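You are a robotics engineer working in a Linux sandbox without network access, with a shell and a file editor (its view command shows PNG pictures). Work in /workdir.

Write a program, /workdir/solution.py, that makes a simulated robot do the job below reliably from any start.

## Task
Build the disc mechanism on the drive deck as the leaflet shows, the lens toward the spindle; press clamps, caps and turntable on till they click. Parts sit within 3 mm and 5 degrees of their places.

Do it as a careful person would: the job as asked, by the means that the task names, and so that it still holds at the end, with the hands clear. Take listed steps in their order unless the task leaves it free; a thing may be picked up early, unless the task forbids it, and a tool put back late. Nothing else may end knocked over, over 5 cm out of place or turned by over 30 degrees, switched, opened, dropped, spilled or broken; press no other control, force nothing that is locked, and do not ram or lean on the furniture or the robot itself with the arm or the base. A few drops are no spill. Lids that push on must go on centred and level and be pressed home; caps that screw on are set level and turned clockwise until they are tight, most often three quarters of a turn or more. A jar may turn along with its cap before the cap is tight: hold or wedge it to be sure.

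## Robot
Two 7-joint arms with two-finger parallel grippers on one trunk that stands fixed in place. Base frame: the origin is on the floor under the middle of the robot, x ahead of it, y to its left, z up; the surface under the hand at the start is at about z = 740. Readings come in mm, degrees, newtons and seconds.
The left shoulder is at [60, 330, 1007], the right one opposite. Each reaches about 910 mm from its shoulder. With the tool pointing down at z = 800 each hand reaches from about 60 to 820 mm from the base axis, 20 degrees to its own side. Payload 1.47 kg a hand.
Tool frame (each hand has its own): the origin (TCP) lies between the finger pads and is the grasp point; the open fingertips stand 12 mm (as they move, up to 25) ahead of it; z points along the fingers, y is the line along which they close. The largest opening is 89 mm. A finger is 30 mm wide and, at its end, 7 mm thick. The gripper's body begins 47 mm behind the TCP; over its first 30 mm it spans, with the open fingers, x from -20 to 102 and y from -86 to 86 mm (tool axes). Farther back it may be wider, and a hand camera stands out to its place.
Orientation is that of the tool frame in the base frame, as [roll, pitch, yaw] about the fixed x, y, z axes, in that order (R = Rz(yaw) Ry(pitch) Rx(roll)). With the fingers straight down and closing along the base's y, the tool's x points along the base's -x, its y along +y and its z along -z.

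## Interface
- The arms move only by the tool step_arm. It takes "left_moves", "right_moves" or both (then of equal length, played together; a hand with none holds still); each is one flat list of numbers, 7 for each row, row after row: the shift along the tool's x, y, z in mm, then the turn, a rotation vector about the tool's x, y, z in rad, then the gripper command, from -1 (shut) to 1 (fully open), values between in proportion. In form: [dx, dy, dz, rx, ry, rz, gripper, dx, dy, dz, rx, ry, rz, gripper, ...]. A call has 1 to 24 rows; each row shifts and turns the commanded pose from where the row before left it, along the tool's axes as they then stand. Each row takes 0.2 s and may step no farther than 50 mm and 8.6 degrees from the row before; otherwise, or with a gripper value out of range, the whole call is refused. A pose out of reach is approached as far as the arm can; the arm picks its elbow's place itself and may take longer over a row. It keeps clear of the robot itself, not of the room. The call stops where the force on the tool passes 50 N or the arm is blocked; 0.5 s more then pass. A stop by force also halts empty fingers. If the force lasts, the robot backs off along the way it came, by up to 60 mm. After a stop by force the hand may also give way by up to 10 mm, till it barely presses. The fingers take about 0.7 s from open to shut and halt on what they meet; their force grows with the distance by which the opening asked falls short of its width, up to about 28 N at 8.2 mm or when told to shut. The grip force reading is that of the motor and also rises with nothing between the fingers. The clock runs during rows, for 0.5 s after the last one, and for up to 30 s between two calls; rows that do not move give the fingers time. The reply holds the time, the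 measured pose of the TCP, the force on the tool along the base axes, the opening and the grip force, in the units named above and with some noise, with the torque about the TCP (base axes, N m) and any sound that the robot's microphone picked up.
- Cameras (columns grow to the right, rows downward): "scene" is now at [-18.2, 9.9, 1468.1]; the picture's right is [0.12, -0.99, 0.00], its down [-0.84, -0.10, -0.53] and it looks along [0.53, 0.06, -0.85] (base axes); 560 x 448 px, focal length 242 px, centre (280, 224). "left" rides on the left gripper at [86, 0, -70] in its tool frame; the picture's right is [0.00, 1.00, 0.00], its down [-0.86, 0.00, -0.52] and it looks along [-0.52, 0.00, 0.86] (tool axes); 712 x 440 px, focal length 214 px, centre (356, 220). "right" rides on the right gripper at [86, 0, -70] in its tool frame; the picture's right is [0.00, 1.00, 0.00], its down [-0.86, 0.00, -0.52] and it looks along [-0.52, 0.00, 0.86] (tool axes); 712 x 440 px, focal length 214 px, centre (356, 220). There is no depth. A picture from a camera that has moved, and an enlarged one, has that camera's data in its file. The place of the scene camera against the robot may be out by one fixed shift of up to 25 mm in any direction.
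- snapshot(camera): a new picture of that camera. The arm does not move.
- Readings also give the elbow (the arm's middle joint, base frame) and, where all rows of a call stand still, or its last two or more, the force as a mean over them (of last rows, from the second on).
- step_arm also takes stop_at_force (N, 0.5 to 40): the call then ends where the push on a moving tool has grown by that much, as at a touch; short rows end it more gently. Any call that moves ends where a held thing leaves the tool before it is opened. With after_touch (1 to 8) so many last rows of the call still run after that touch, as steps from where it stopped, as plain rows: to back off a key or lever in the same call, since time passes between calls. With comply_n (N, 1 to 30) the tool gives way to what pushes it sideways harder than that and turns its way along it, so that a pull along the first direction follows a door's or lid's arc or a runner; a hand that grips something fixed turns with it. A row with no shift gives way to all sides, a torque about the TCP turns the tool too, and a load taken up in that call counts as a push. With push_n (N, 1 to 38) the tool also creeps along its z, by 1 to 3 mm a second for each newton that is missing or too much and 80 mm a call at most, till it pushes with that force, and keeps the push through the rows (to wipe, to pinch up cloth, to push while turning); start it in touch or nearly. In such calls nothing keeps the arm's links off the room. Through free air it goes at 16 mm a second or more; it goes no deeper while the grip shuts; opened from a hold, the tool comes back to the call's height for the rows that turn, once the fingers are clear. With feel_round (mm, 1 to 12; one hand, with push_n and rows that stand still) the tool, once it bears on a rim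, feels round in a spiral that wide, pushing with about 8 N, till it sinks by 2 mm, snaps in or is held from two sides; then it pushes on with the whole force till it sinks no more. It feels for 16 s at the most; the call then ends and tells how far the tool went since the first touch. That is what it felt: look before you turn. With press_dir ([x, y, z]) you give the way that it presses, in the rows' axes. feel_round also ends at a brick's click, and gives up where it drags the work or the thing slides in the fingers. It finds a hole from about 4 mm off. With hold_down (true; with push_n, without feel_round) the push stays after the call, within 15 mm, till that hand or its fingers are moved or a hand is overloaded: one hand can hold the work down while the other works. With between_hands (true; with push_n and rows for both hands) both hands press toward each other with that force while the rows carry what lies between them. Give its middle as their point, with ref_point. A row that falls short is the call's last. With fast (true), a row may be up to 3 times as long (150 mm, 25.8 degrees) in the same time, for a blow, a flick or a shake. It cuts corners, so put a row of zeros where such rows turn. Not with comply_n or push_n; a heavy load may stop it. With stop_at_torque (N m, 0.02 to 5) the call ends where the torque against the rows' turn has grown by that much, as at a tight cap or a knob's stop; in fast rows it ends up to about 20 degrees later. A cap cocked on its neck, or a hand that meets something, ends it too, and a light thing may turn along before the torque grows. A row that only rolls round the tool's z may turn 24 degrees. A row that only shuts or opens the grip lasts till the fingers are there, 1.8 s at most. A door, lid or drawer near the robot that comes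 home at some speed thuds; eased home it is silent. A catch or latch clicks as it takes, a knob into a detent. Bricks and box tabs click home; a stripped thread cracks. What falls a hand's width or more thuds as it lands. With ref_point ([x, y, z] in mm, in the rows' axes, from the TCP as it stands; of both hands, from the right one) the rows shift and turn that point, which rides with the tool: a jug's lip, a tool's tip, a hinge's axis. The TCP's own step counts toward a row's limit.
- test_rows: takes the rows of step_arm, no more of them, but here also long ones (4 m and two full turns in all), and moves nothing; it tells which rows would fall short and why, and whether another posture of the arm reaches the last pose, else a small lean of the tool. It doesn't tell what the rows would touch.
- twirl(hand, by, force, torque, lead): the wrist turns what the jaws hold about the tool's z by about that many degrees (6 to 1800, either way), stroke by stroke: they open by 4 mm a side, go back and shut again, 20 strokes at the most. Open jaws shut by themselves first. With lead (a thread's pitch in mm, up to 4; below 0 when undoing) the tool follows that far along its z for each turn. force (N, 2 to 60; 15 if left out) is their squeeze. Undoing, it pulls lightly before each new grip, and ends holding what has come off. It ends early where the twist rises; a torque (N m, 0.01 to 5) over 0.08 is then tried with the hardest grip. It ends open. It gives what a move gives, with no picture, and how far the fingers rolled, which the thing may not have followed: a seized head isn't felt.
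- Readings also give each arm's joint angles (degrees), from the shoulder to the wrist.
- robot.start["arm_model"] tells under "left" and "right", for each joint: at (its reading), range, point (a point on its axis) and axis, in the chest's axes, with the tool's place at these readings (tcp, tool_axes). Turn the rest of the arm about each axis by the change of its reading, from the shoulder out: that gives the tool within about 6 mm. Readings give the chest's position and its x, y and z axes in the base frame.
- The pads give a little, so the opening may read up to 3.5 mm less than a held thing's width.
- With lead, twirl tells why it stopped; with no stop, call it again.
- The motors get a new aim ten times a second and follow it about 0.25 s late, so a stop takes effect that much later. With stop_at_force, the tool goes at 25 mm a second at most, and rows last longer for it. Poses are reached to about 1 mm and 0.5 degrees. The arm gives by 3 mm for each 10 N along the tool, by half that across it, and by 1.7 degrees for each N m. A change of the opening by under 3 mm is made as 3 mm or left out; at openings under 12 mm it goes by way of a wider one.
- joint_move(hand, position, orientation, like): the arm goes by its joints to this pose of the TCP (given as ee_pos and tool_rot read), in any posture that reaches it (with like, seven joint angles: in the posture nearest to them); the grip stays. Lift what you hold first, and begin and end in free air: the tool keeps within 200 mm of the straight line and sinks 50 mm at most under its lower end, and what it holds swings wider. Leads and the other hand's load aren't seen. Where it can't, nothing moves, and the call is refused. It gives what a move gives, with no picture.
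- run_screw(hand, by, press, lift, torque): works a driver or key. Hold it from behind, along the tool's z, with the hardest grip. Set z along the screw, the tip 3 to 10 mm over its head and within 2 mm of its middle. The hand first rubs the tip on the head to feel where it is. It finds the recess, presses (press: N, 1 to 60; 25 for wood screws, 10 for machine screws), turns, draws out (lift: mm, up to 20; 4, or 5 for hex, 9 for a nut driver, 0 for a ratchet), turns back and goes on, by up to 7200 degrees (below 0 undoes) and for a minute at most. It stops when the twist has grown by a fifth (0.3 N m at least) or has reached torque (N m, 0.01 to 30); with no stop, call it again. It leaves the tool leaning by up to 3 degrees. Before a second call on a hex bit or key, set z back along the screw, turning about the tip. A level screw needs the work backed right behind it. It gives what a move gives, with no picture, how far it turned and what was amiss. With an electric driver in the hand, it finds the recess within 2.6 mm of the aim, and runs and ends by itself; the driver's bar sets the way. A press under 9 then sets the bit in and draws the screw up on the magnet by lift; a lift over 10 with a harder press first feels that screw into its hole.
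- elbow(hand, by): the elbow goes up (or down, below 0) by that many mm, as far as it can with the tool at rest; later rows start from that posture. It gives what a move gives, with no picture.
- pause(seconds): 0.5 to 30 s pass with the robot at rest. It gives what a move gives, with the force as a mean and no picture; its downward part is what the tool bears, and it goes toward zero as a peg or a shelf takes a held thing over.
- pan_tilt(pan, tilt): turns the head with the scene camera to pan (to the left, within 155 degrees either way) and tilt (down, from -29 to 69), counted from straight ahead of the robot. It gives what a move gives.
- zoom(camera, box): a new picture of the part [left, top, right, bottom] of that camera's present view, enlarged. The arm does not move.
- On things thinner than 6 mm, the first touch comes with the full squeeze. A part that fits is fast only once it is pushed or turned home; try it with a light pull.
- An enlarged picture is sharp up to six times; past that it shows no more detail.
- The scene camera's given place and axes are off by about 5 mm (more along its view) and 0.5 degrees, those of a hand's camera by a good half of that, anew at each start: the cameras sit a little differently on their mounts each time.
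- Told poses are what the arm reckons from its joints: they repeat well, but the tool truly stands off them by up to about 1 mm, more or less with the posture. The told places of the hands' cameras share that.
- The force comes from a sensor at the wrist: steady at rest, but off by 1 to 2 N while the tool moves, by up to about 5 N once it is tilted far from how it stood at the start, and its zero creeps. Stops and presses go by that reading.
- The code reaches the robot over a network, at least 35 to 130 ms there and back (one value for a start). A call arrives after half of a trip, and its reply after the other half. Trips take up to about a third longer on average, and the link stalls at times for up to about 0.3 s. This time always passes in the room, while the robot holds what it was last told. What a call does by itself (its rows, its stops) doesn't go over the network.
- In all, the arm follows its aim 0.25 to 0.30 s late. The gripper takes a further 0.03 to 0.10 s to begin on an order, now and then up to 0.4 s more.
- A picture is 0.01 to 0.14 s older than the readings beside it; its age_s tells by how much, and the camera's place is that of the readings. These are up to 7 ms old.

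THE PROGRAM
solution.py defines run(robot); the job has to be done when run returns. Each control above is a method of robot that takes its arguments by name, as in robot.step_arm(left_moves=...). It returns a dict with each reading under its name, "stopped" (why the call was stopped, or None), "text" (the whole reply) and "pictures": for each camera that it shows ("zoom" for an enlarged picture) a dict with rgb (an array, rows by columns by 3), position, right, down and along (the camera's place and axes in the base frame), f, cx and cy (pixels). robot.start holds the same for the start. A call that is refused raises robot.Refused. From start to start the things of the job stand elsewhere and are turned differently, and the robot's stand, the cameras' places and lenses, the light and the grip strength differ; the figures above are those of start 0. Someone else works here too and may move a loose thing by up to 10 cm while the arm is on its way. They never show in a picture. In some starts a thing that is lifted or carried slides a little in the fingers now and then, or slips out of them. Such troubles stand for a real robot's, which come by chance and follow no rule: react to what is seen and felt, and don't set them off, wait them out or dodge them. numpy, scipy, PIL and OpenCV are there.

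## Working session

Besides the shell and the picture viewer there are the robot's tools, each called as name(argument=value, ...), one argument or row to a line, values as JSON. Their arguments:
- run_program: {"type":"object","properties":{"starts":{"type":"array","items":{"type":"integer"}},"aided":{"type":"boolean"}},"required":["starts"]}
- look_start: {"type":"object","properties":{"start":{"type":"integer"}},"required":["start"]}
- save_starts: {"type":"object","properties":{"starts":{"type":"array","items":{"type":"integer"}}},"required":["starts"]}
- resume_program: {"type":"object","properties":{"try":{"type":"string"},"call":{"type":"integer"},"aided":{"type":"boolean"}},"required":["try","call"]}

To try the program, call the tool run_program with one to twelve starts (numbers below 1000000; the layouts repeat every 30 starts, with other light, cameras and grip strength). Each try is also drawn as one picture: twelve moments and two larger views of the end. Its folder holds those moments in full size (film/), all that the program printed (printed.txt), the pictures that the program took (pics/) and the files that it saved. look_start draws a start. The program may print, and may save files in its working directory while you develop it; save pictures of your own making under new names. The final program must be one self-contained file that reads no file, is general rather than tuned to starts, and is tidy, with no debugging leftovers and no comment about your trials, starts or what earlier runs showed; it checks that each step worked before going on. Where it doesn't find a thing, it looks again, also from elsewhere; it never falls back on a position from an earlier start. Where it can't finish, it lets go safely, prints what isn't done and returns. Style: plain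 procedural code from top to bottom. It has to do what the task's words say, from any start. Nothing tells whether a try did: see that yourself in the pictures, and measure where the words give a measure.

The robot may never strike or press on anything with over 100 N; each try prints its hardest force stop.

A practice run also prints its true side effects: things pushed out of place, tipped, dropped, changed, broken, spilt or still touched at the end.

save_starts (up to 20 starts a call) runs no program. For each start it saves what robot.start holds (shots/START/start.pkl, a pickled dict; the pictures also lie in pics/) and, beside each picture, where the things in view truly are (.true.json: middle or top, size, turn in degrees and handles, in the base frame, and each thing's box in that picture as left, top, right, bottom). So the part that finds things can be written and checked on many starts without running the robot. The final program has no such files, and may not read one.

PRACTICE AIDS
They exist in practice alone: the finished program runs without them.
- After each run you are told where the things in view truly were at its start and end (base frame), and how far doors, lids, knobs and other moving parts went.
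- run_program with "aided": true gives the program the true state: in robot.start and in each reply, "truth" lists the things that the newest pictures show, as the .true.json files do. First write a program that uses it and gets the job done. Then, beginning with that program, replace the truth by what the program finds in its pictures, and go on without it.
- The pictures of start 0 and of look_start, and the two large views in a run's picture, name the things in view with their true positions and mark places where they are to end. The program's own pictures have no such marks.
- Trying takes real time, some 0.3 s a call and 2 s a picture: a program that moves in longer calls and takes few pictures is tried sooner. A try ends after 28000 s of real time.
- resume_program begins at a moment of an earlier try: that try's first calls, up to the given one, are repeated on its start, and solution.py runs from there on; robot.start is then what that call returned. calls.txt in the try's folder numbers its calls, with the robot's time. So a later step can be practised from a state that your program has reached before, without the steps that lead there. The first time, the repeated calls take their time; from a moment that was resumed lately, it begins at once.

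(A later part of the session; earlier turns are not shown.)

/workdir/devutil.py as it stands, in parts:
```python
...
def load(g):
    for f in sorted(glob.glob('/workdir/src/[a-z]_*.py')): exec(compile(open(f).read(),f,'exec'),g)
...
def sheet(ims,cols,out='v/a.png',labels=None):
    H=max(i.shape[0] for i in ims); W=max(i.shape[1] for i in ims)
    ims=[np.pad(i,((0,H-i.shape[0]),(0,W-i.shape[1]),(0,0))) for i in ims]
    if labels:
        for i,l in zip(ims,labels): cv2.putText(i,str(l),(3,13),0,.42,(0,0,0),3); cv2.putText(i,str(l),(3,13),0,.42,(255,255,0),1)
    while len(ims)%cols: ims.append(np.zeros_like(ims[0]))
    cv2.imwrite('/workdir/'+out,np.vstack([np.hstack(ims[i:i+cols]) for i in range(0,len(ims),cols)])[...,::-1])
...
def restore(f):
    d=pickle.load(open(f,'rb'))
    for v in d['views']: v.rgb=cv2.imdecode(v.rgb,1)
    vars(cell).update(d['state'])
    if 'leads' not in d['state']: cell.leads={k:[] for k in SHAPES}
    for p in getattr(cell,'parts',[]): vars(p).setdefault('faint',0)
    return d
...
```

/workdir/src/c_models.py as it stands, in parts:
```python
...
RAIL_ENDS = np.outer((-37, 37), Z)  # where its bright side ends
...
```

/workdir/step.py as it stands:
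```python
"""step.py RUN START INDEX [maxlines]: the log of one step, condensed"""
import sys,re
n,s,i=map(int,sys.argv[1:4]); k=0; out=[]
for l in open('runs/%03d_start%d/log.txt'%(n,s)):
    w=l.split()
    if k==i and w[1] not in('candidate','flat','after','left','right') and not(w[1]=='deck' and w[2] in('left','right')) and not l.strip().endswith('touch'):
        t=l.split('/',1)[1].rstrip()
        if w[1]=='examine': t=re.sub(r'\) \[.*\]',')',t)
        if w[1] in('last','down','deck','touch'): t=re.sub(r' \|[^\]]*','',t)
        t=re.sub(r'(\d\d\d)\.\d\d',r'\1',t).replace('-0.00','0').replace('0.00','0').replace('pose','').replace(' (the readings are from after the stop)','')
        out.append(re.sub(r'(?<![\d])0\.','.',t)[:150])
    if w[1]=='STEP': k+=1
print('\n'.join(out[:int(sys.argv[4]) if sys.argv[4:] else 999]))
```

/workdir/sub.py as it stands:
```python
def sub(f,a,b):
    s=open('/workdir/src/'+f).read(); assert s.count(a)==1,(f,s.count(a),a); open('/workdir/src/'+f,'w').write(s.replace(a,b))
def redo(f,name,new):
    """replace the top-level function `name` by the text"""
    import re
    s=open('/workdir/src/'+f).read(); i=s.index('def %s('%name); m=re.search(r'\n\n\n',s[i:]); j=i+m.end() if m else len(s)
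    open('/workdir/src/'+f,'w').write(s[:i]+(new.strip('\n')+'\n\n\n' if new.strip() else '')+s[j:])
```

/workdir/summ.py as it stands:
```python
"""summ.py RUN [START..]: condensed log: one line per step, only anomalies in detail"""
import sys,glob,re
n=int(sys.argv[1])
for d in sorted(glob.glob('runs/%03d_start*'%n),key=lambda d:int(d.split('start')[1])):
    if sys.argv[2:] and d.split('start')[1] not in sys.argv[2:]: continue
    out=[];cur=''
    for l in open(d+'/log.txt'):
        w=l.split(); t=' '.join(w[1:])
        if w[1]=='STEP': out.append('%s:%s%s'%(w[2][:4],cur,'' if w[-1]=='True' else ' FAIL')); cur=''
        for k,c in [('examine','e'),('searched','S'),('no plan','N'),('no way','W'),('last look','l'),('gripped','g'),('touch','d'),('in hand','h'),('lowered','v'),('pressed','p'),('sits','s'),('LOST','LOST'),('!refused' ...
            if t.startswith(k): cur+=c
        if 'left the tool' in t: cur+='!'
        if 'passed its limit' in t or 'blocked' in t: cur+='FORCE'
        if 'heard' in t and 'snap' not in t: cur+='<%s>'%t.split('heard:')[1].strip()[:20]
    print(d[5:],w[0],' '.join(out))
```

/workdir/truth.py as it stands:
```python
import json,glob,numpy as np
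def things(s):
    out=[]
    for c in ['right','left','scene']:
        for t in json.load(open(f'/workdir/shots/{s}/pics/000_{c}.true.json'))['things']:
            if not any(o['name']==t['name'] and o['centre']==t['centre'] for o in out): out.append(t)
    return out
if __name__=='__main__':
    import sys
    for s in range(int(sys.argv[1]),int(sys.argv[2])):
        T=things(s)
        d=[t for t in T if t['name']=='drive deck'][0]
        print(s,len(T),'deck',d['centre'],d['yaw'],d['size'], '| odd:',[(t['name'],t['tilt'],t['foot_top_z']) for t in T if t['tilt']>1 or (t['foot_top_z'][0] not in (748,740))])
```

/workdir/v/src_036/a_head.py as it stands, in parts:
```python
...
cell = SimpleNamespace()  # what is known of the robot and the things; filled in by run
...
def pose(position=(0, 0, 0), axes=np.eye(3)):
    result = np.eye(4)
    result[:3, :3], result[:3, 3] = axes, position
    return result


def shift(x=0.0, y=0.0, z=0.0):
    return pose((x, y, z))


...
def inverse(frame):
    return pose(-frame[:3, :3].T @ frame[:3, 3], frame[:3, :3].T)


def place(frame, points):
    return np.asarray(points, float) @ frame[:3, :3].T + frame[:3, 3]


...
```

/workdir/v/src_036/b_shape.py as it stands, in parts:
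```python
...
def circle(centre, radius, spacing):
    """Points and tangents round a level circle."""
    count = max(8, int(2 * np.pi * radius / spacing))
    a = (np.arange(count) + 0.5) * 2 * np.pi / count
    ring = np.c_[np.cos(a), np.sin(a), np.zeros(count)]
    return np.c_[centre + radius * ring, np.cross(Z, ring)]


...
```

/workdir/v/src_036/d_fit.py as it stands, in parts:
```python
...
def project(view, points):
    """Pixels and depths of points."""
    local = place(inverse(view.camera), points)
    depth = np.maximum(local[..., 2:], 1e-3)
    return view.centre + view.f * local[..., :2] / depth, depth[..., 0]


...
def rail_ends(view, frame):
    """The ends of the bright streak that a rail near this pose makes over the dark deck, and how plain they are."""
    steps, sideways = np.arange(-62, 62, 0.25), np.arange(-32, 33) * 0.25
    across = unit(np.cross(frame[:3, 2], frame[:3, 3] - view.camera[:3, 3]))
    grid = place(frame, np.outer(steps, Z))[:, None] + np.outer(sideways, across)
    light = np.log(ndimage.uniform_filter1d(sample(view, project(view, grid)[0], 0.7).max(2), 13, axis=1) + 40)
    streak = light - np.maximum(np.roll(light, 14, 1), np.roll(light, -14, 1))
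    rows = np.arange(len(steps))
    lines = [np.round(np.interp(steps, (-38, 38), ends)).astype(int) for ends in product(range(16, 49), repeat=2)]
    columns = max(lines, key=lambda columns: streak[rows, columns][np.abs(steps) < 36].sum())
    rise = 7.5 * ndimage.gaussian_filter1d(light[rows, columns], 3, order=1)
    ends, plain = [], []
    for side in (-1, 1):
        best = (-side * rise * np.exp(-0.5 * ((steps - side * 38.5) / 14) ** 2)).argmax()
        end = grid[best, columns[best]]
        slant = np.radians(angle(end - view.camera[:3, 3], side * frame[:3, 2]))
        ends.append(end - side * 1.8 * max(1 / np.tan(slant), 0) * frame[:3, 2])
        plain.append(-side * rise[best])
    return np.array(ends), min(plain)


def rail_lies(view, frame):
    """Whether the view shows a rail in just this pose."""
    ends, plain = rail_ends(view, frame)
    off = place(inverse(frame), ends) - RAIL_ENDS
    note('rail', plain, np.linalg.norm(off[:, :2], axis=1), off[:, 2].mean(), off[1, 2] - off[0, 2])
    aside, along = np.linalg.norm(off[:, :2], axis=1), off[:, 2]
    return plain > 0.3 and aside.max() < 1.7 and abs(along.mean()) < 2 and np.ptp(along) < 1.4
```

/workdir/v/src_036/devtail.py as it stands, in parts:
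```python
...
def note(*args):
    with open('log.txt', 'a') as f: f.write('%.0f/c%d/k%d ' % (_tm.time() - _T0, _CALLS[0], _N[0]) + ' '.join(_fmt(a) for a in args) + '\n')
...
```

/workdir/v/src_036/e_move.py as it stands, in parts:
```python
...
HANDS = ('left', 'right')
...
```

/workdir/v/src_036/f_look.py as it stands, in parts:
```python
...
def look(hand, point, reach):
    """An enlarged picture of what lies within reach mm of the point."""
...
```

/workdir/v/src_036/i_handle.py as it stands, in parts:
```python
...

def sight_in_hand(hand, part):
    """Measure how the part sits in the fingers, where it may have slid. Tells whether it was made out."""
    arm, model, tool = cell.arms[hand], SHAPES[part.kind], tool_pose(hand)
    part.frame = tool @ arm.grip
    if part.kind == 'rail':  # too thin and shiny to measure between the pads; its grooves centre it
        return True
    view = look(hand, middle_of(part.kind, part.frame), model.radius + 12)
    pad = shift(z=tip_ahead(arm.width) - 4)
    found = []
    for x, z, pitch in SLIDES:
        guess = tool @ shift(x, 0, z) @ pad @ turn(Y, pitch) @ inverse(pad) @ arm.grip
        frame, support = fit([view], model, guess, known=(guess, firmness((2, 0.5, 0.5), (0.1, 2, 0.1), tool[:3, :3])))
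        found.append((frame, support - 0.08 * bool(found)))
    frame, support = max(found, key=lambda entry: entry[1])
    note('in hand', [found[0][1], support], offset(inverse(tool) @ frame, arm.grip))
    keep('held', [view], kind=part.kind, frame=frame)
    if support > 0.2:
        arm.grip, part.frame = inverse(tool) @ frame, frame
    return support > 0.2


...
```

run_program(
  starts=[47,68],
)

```text
start 47: the program ran to its end; ended at 968 s after 790 calls; force stops 0; side effects: none; picture: runs/036_start47/film.png
truly, at the start (base frame, mm): drive deck middle [584.0, -41.0, 777.0], turned -168.0 degrees; silver spindle motor middle [489.0, -228.0, 760.0], turned 34.0 degrees; gold gear motor middle [463.0, -324.0, 759.0], turned 61.0 degrees; gold gear motor middle [584.0, -291.0, 759.0], turned -164.0 degrees; large cream gear middle [578.0, 160.0, 755.0], turned -171.0 degrees; white gear middle [436.0, 312.0, 755.0], turned -115.0 degrees; orange gear middle [433.0, 238.0, 755.0], turned 61.0 degrees; small blue gear middle [587.0, 395.0, 747.0], turned -3.0 degrees; steel guide rail middle [638.0, -210.0, 756.0], turned -72.0 degrees; steel guide rail middle [696.0, -307.0, 750.0], turned -153.0 degrees; laser pickup middle [558.0, -216.0, 757.0], turned -172.0 degrees; red gear cap middle [588.0, 259.0, 754.0], turned 107.0 degrees; red gear cap middle [552.0, 266.0, 754.0], turned -158.0 degrees; green rail clamp middle [466.0, -420.0, 752.0], turned 138.0 degrees; green rail clamp middle [436.0, -171.0, 752.0], turned 170.0 degrees; black turntable middle [657.0, 286.0, 755.0], turned -45.0 degrees
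truly, at the end (base frame, mm): drive deck middle [584.0, -41.0, 777.0], turned -168.0 degrees; silver spindle motor middle [580.0, -32.0, 780.0], turned 30.0 degrees; gold gear motor middle [661.0, 21.0, 779.0], turned 88.0 degrees; gold gear motor middle [507.0, -97.0, 779.0], turned -166.0 degrees; large cream gear middle [656.0, -32.0, 791.0], turned 171.0 degrees; white gear middle [531.0, -91.0, 791.0], turned -117.0 degrees; orange gear middle [643.0, 11.0, 791.0], turned 97.0 degrees; small blue gear middle [628.0, -63.0, 791.0], turned 40.0 degrees; steel guide rail middle [515.0, -25.0, 780.0], turned -168.0 degrees; steel guide rail middle [524.0, -64.0, 780.0], turned 12.0 degrees; laser pickup middle [519.0, -45.0, 783.0], turned -167.0 degrees; red gear cap middle [656.0, -32.0, 805.0], turned 90.0 degrees; red gear cap middle [532.0, -92.0, 805.0], turned 154.0 degrees; green rail clamp middle [553.0, -38.0, 789.0], turned -168.0 degrees; green rail clamp middle [486.0, -52.0, 789.0], turned 12.0 degrees; black turntable middle [580.0, -32.0, 791.0], turned -49.0 degrees
The mechanism is built.

start 68: the program ran to its end; ended at 990 s after 774 calls; force stops 0; side effects: none; picture: runs/036_start68/film.png
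truly, at the start (base frame, mm): drive deck middle [436.0, 138.0, 777.0], turned 85.0 degrees; silver spindle motor middle [289.0, -298.0, 760.0], turned 7.0 degrees; gold gear motor middle [256.0, 59.0, 755.0], turned 48.0 degrees; gold gear motor middle [264.0, -253.0, 759.0], turned 164.0 degrees; large cream gear middle [365.0, 392.0, 755.0], turned 83.0 degrees; white gear middle [466.0, 410.0, 755.0], turned 59.0 degrees; orange gear middle [337.0, 336.0, 755.0], turned 84.0 degrees; small blue gear middle [504.0, 333.0, 755.0], turned 69.0 degrees; steel guide rail middle [330.0, -150.0, 750.0], turned 9.0 degrees; steel guide rail middle [520.0, -312.0, 750.0], turned -68.0 degrees; laser pickup middle [422.0, -286.0, 757.0], turned -38.0 degrees; red gear cap middle [247.0, 235.0, 746.0], turned -52.0 degrees; red gear cap middle [539.0, 413.0, 754.0], turned -142.0 degrees; green rail clamp middle [265.0, -104.0, 752.0], turned -5.0 degrees; green rail clamp middle [332.0, -18.0, 752.0], turned 95.0 degrees; black turntable middle [295.0, 444.0, 755.0], turned -55.0 degrees
truly, at the end (base frame, mm): drive deck middle [436.0, 138.0, 777.0], turned 85.0 degrees; silver spindle motor middle [447.0, 139.0, 780.0], turned -13.0 degrees; gold gear motor middle [406.0, 227.0, 779.0], turned -140.0 degrees; gold gear motor middle [474.0, 46.0, 779.0], turned 173.0 degrees; large cream gear middle [424.0, 67.0, 791.0], turned 33.0 degrees; white gear middle [403.0, 203.0, 791.0], turned 39.0 degrees; orange gear middle [468.0, 66.0, 791.0], turned 4.0 degrees; small blue gear middle [403.0, 102.0, 791.0], turned 18.0 degrees; steel guide rail middle [471.0, 199.0, 780.0], turned -95.0 degrees; steel guide rail middle [432.0, 202.0, 780.0], turned -95.0 degrees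; laser pickup middle [451.0, 201.0, 783.0], turned 85.0 degrees; red gear cap middle [404.0, 203.0, 805.0], turned -28.0 degrees; red gear cap middle [424.0, 66.0, 805.0], turned 168.0 degrees; green rail clamp middle [449.0, 167.0, 789.0], turned 85.0 degrees; green rail clamp middle [454.0, 234.0, 789.0], turned -95.0 degrees; black turntable middle [447.0, 139.0, 791.0], turned -163.0 degrees
The mechanism is built.
```

```bash
cd /workdir && export OMP_NUM_THREADS=1 OPENBLAS_NUM_THREADS=1; grep -h " sag \| hole " runs/036*/log.txt; python3 summ.py 36 | sed 's/\b[a-z]*:elghvs\b/./g; s/\b[a-z]*:elghvp*\b/./g; s/R//g; s/clam:elgdelghvp/./g; s/rail:elgv\b/./g'; python3 step.py 31 68 9; python3 step.py 31 68 10; python3 step.py 31 72 4 60; python3 step.py 31 76 4 60
```

```text
98/c60/k1 sag right 4.75 5.20
126/c92/k5 sag left -1.45 5.20
865/c632/k95 hole 1.00
983/c695/k100 hole 1.00
99/c64/k1 sag right -0.05 7.40
123/c91/k4 sag left -0.55 4.70
797/c590/k90 hole 1.01
848/c627/k95 hole 0.24
942/c680/k99 hole 1.00
036_start47 1156/c788/k109 . . . . rail:elgvelgvv . . . . . . . . . .
036_start68 1086/c772/k108 . . . . . . . . . . . . . cap:elgdelgdelghvp .
c459/k69 examine orange gear -4.01 .04 0 ([320 320 747] z[-.01 .01 1.00] h.0) 0
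c459/k69 examine orange gear .01 .06 0 ([377 379 761] z[.12 -.74 -.66] h102.8) 1200
c464/k70 searched orange gear ([430 351 748] z[0 0 1.00] h.0)
c470/k71 examine orange gear 9.57 .62 .98 ([429 351 748] z[0 0 1.00] h.0) 0
c470/k71 planned []
c470/k71 plan left 5.89 25 True ([429 351 778] z[0 0 -1.00] h.0)
c474/k71 last look .83 [.39 .20 -.01]
c479/k72 down [-.63 -.63 .04] [.10 .10 -.50]
c481/k72 gripped 12.80 22.90 [-.30 .20 -.20] [-.63 -.73 .04 | 0 -.30 .10]
c487/k72 in hand [.61 .61] [-.86 -.29 -.33 | 0 .17 0]
c489/k73 deck .69 [.20 .40 .42]
c494/k74 lowered [.02 -.12 .08 | .29 .02 -.08] [-1.10 0 -.10]
c499/k74 deck .69 [-.15 -.09 .23]
c499/k75 sits [.70 .51 .43] [.16 -.01 .22 | -.07 .06 0]
c499/k76 STEP orange gear True
c505/k78 examine white gear 4.33 .53 .48 ([466 409 748] z[0 0 1.00] h-.0) 0
c505/k78 examine white gear 4.33 .53 .48 ([466 409 748] z[0 0 1.00] h-.0) 1200
c510/k79 searched white gear ([466 409 748] z[0 0 1.00] h.0)
c516/k80 examine white gear 3.85 .52 .44 ([466 409 747] z[-.01 -.01 1.00] h-.0) 0
c516/k80 examine white gear 3.85 .52 .44 ([466 409 747] z[-.01 -.01 1.00] h-.0) 1200
c520/k81 searched white gear ([466 409 748] z[0 0 1.00] h.0)
c526/k82 examine white gear 4.47 .73 .55 ([466 409 748] z[-.01 -.01 1.00] h-.0) 0
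c526/k82 planned []
c526/k82 plan left 4.31 25 True ([466 409 778] z[0 0 -1.00] h15.0)
c530/k82 last look .86 [-.11 .18 -.01]
c535/k83 down [-.20 .49 -.77] [.40 -.10 -.40]
c537/k83 gripped 12.80 23.10 [0 -.10 0] [-.30 .39 -.67 | 0 0 .10]
c543/k83 in hand [.37 .37] [.92 -.23 .31 | 0 .82 0]
c545/k84 deck .69 [-.65 -.10 .06]
c547/k85 lowered [.32 0 -.34 | -.06 -.29 .07] [2.10 1.10 2.30]
c552/k85 deck .70 [-.07 .13 -.07]
c552/k86 sits [.63 .48 .42] [.02 -.08 .35 | .18 .70 0]
c552/k87 STEP white gear True
c231/k36 examine rail 5.86 .60 1.00 ([556 -192 756] z[-.96 -.21 .18] h-168.0) 0
c231/k36 planned []
c231/k36 plan right 4.00 12.50 True ([559 -191 775] z[-.18 -.04 -.98] h12.1)
c236/k36 last look .70 [.72 .22 0]
c241/k37 down [.65 -.34 .18] [.50 .10 -.30]
c242/k37 gripped 3.70 26.10 [.70 .20 -.10] [.05 -.34 -.02 | -.30 -.48 .48]
c249/k37 deck .65 [-.17 .20 -.03]
c254/k38 lowered [.82 -.64 2.24 | .34 .15 .16] [.60 -1.80 .10]
c258/k38 deck .65 [-.04 .05 -.08]
c263/k39 lowered [-.07 .84 2.97 | .34 .06 -.22] [.40 -.30 .50]
c267/k39 deck .64 [-.23 0 -.13]
c272/k40 lowered [.59 1.21 2.75 | .28 0 -.07] [.20 0 -.40]
c273/k40 set down ([511 114 775] z[.12 .12 -.98] h45.0) [44.51 38.90 0 97.97 .15 33.13 -.61]
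c277/k40 touch [.41 .16 -.28] [.20 -.10 -.40]
c289/k41 examine rail 5.08 .46 1.00 ([516 120 746] z[.70 .71 .02] h45.3) 0
c289/k41 planned []
c289/k41 plan left 10.18 87 True ([516 120 764] z[0 0 -1.00] h-44.6)
c293/k41 last look .87 [-.80 -.93 0]
c298/k42 down [-.48 -.06 .05] [.10 -.20 .30]
c300/k42 bearing 2.30 [.25 -.01 -1.19 | .14 .14 .15]
c302/k42 gripped 75.10 27.10 [-1.10 -1.60 7.40] [1.22 -1.66 .55 | -.14 -.14 -.09]
c309/k42 deck .61 [.72 -.37 .32]
c314/k43 lowered [-.27 .10 -1.17 | .06 -.13 -.34] [-.60 .40 3.50]
c319/k43 deck .62 [-.01 .23 .49]
c319/k44 rail .90 [0 0] -.04 .06
c319/k44 STEP rail True
c234/k36 examine rail 5.47 .53 1.00 ([538 -447 741] z[.69 .72 0] h-135.2) 0
c234/k36 planned []
c234/k36 plan right 13.12 12.50 True ([538 -447 764] z[0 0 -1.00] h46.1)
c239/k36 last look .73 [-.41 .12 0]
c244/k37 down [.26 -.20 .59] [-.10 .40 2.40]
c247/k37 bearing 6.90 [-.19 .10 -3.23 | -.28 -.15 -.18]
c248/k37 gripped 4.20 25.60 [-1.50 -.20 5.40] [.56 -.30 .19 | 0 -.14 .13]
c255/k37 deck .74 [.05 0 -.04]
c259/k38 lowered [.33 .09 1.92 | -.09 -.02 -.28] [.40 -.20 1.00]
c264/k38 deck .74 [.12 -.10 -.19]
c264/k39 rail .70 [.25 .25] -4.90 4.30
c273/k40 examine rail 6.53 .72 1.00 ([353 -30.91 781] z[.90 .42 -.06] h129.7) 1200
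c276/k40 deck .73 [-.23 .13 .19]
c276/k41 rail .80 [1.25 .25] -7.59 9.53
c276/k41 planned []
c276/k41 plan left 4.69 12.50 True ([354 -30.43 800] z[-.05 -.02 -1.00] h25.0)
c280/k41 last look .70 [-.24 -.41 0]
c282/k42 down [.26 -.56 .26] [-.10 .10 -.20]
c283/k42 gripped 4.20 25.10 [-.90 1.90 0] [-.14 .04 -.14 | .13 -.03 -.20]
c290/k42 deck .73 [.09 -.16 -.15]
c295/k43 lowered [-.07 -.24 1.86 | -.54 .32 -.37] [.10 .40 1.00]
c300/k43 deck .73 [.30 -.06 .06]
c300/k44 rail .69 [.50 .50] -4.88 4.25
c309/k45 examine rail 6.74 .69 1.00 ([350 -32.34 780] z[-.90 -.42 .06] h126.8) 1200
c312/k45 deck .71 [-.26 .03 .03]
c312/k46 rail .34 [.25 2.00] 3.06 .39
c312/k46 planned []
c312/k46 plan right 6.35 12.50 True ([351 -31.82 800] z[-.06 -.03 -1.00] h-155.0)
c315/k46 last look .74 [.62 .17 0]
c317/k47 down [.33 .05 .56] [-.20 .30 .10]
c318/k47 gripped 4.20 25.40 [-.80 1.40 .20] [.03 .35 .56 | -.25 .07 .03]
c325/k47 deck .72 [.02 .27 -.14]
c330/k48 lowered [-.24 .90 1.31 | -.05 .01 .09] [-.50 -.50 .40]
c335/k48 deck .74 [.07 -.08 -.24]
c335/k49 rail .69 [0 .25] -.16 -.18
c335/k49 STEP rail True
```

```bash
cd /workdir && export OMP_NUM_THREADS=1 OPENBLAS_NUM_THREADS=1 && cat > q1.py <<'E'
from devutil import *
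import re
ims=[];labs=[]
for d_ in sorted(glob.glob('runs/026*')+glob.glob('runs/031*')+glob.glob('runs/036*')):
    log=open(d_+'/log.txt').read().splitlines()
    for f in sorted(glob.glob(d_+'/keep/*deck.pkl')):
        d=pickle.load(open(f,'rb')); arms=d['state']['arms']
        hs=[h for h in HANDS if arms[h].holds and arms[h].holds.kind=='rail' and arms[h].width==4]
        if not hs: continue
        d=restore(f); h=hs[0]; v=d['views'][0]; fr=v.tool@cell.arms[h].grip
        ends,plain=rail_ends(v,fr); off=place(inverse(fr),ends)-RAIL_ENDS
        k=int(f[-12:-9]); low=[l for l in log if '/k%d lowered'%k in l]
        print(d_[5:],k,'plain %.2f'%plain,'along',off[:,2].round(1),'aside',np.linalg.norm(off[:,:2],axis=1).round(1),'sgn %d'%np.sign(cell.arms[h].grip[0,2]),low[0].split()[4] if low else None)
        im=v.rgb.copy()
        for p in project(v,ends)[0]: cv2.circle(im,tuple(p.round().astype(int).tolist()),4,(255,0,0),1)
        for p in project(v,place(fr,RAIL_ENDS))[0]: cv2.circle(im,tuple(p.round().astype(int).tolist()),4,(0,255,0),1)
        c=int(project(v,fr[:3,3])[0][0]); ims.append(im[:,max(0,c-50):c+50]); labs.append(d_[-2:]+' %d'%k)
sheet(ims[:28],14,labels=labs)
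E
python3 q1.py
```

```text
026_start44 52 plain 0.66 along [2.  2.5] aside [0.  0.3] sgn -1 -0.47
026_start60 33 plain 1.04 along [-7.3  0.8] aside [0.5 0.2] sgn 1 -0.48
026_start61 47 plain 0.59 along [ 0.2 -0.3] aside [0.3 0.3] sgn -1 0.00
026_start64 33 plain 0.61 along [-0.8  1.4] aside [0.3 0.5] sgn -1 -1.08
031_start47 87 plain 0.04 along [3.5 0.5] aside [0.3 0. ] sgn 1 -0.45
031_start72 38 plain 0.71 along [-3.5 -1.3] aside [0.  0.2] sgn -1 2.24
031_start72 39 plain 0.71 along [-3.5 -1.8] aside [0.3 0.2] sgn -1 2.97
031_start72 40 plain 0.74 along [-3.3 -1.6] aside [0.  0.5] sgn -1 2.75
031_start74 38 plain 0.73 along [-0.8  0.7] aside [0.3 0. ] sgn -1 -1.09
031_start76 38 plain 0.87 along [-4.1 -3.5] aside [0.3 0. ] sgn 1 1.92
031_start76 43 plain 0.83 along [-3.5 -3. ] aside [0. 0.] sgn 1 1.86
031_start76 48 plain 0.87 along [-1.8  0.8] aside [0.2 0. ] sgn 1 1.31
036_start47 38 plain 0.03 along [-3.  -2.7] aside [0.2 0.3] sgn -1 1.87
036_start47 42 plain 0.02 along [-1.8 -4.1] aside [0.  0.3] sgn -1 2.90
036_start47 43 plain 0.03 along [-1.3  9.6] aside [0.  0.2] sgn -1 0.96
```

View /workdir/v/a.png

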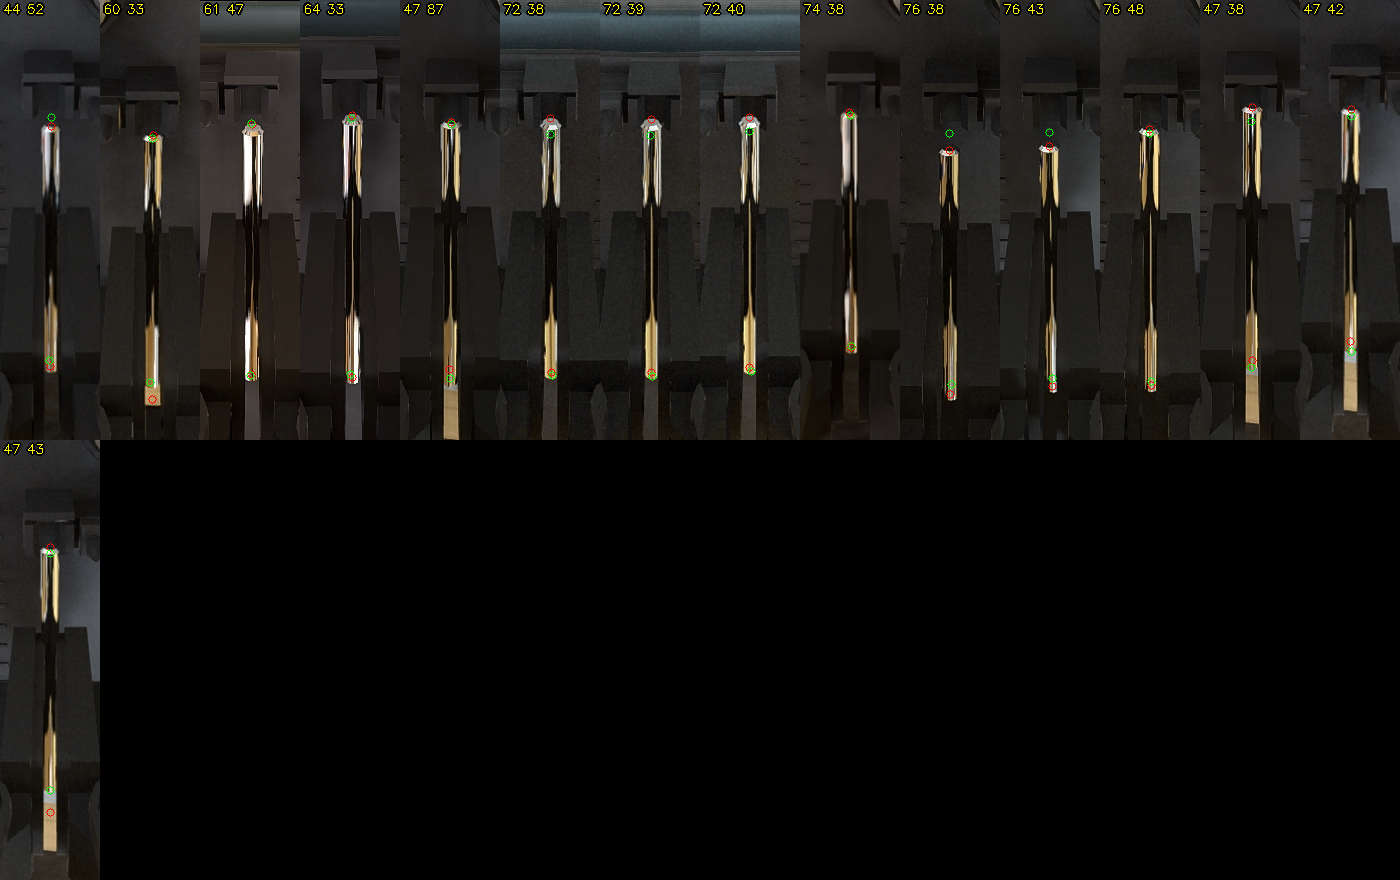

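```bash
cd /workdir && export OMP_NUM_THREADS=1 OPENBLAS_NUM_THREADS=1 && python3 - <<'E'
from sub import *
sub('d_fit.py',"    return np.array(ends), min(plain)","    return place(inverse(frame), ends) - RAIL_ENDS, plain")
sub('d_fit.py','''    """The ends of the bright streak that a rail near this pose makes over the dark deck, and how plain they are."""''',
'''    """How far from this pose's each end of a rail's bright streak over the dark deck lies, and how plain it is."""''')
redo('d_fit.py','rail_lies','''def rail_lies(view, frame):
    """Whether the view shows a rail in just this pose."""
    off, plain = rail_ends(view, frame)
    note('rail', min(plain), np.linalg.norm(off[:, :2], axis=1), off[:, 2].mean(), off[1, 2] - off[0, 2])
    aside, along = np.linalg.norm(off[:, :2], axis=1), off[:, 2]
    return min(plain) > 0.3 and aside.max() < 1.7 and abs(along.mean()) < 2 and np.ptp(along) < 1.4
''')
sub('i_handle.py','''def sight_in_hand(hand, part):''','''def sight_rail(hand, part):
    """Measure how far a pinched rail stands out toward the camera; its grooves centre it sideways."""
    arm = cell.arms[hand]
    near = int(arm.grip[0, 2] > 0)
    if place(arm.grip, RAIL_ENDS[near])[0] > 26:
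        off, plain = rail_ends(look(hand, part.frame[:3, 3], 55), part.frame)
        note('rail end', off[near], plain[near])
        if plain[near] > 0.4 and abs(off[near, 2]) < 9:
            arm.grip, part.frame = arm.grip @ shift(z=off[near, 2]), part.frame @ shift(z=off[near, 2])


def sight_in_hand(hand, part):''')
sub('i_handle.py','''    if part.kind == 'rail':  # too thin and shiny to measure between the pads; its grooves centre it
        return True''','''    if part.kind == 'rail':  # too thin and shiny for a fit of its edges
        sight_rail(hand, part)
        return True''')
E
grep -n "rail_ends" src/*.py; python3 build.py final && python3 lint.py; python3 unused.py; python3 build.py dev; rm -rf v/src_037; cp -r src v/src_037
```

```text
src/d_fit.py:121:def rail_ends(view, frame):
src/d_fit.py:144:    off, plain = rail_ends(view, frame)
src/i_handle.py:114:        off, plain = rail_ends(look(hand, part.frame[:3, 3], 55), part.frame)
undefined {}
unused ['run']
longest 120 lines 2027
attrs never read {None}
```

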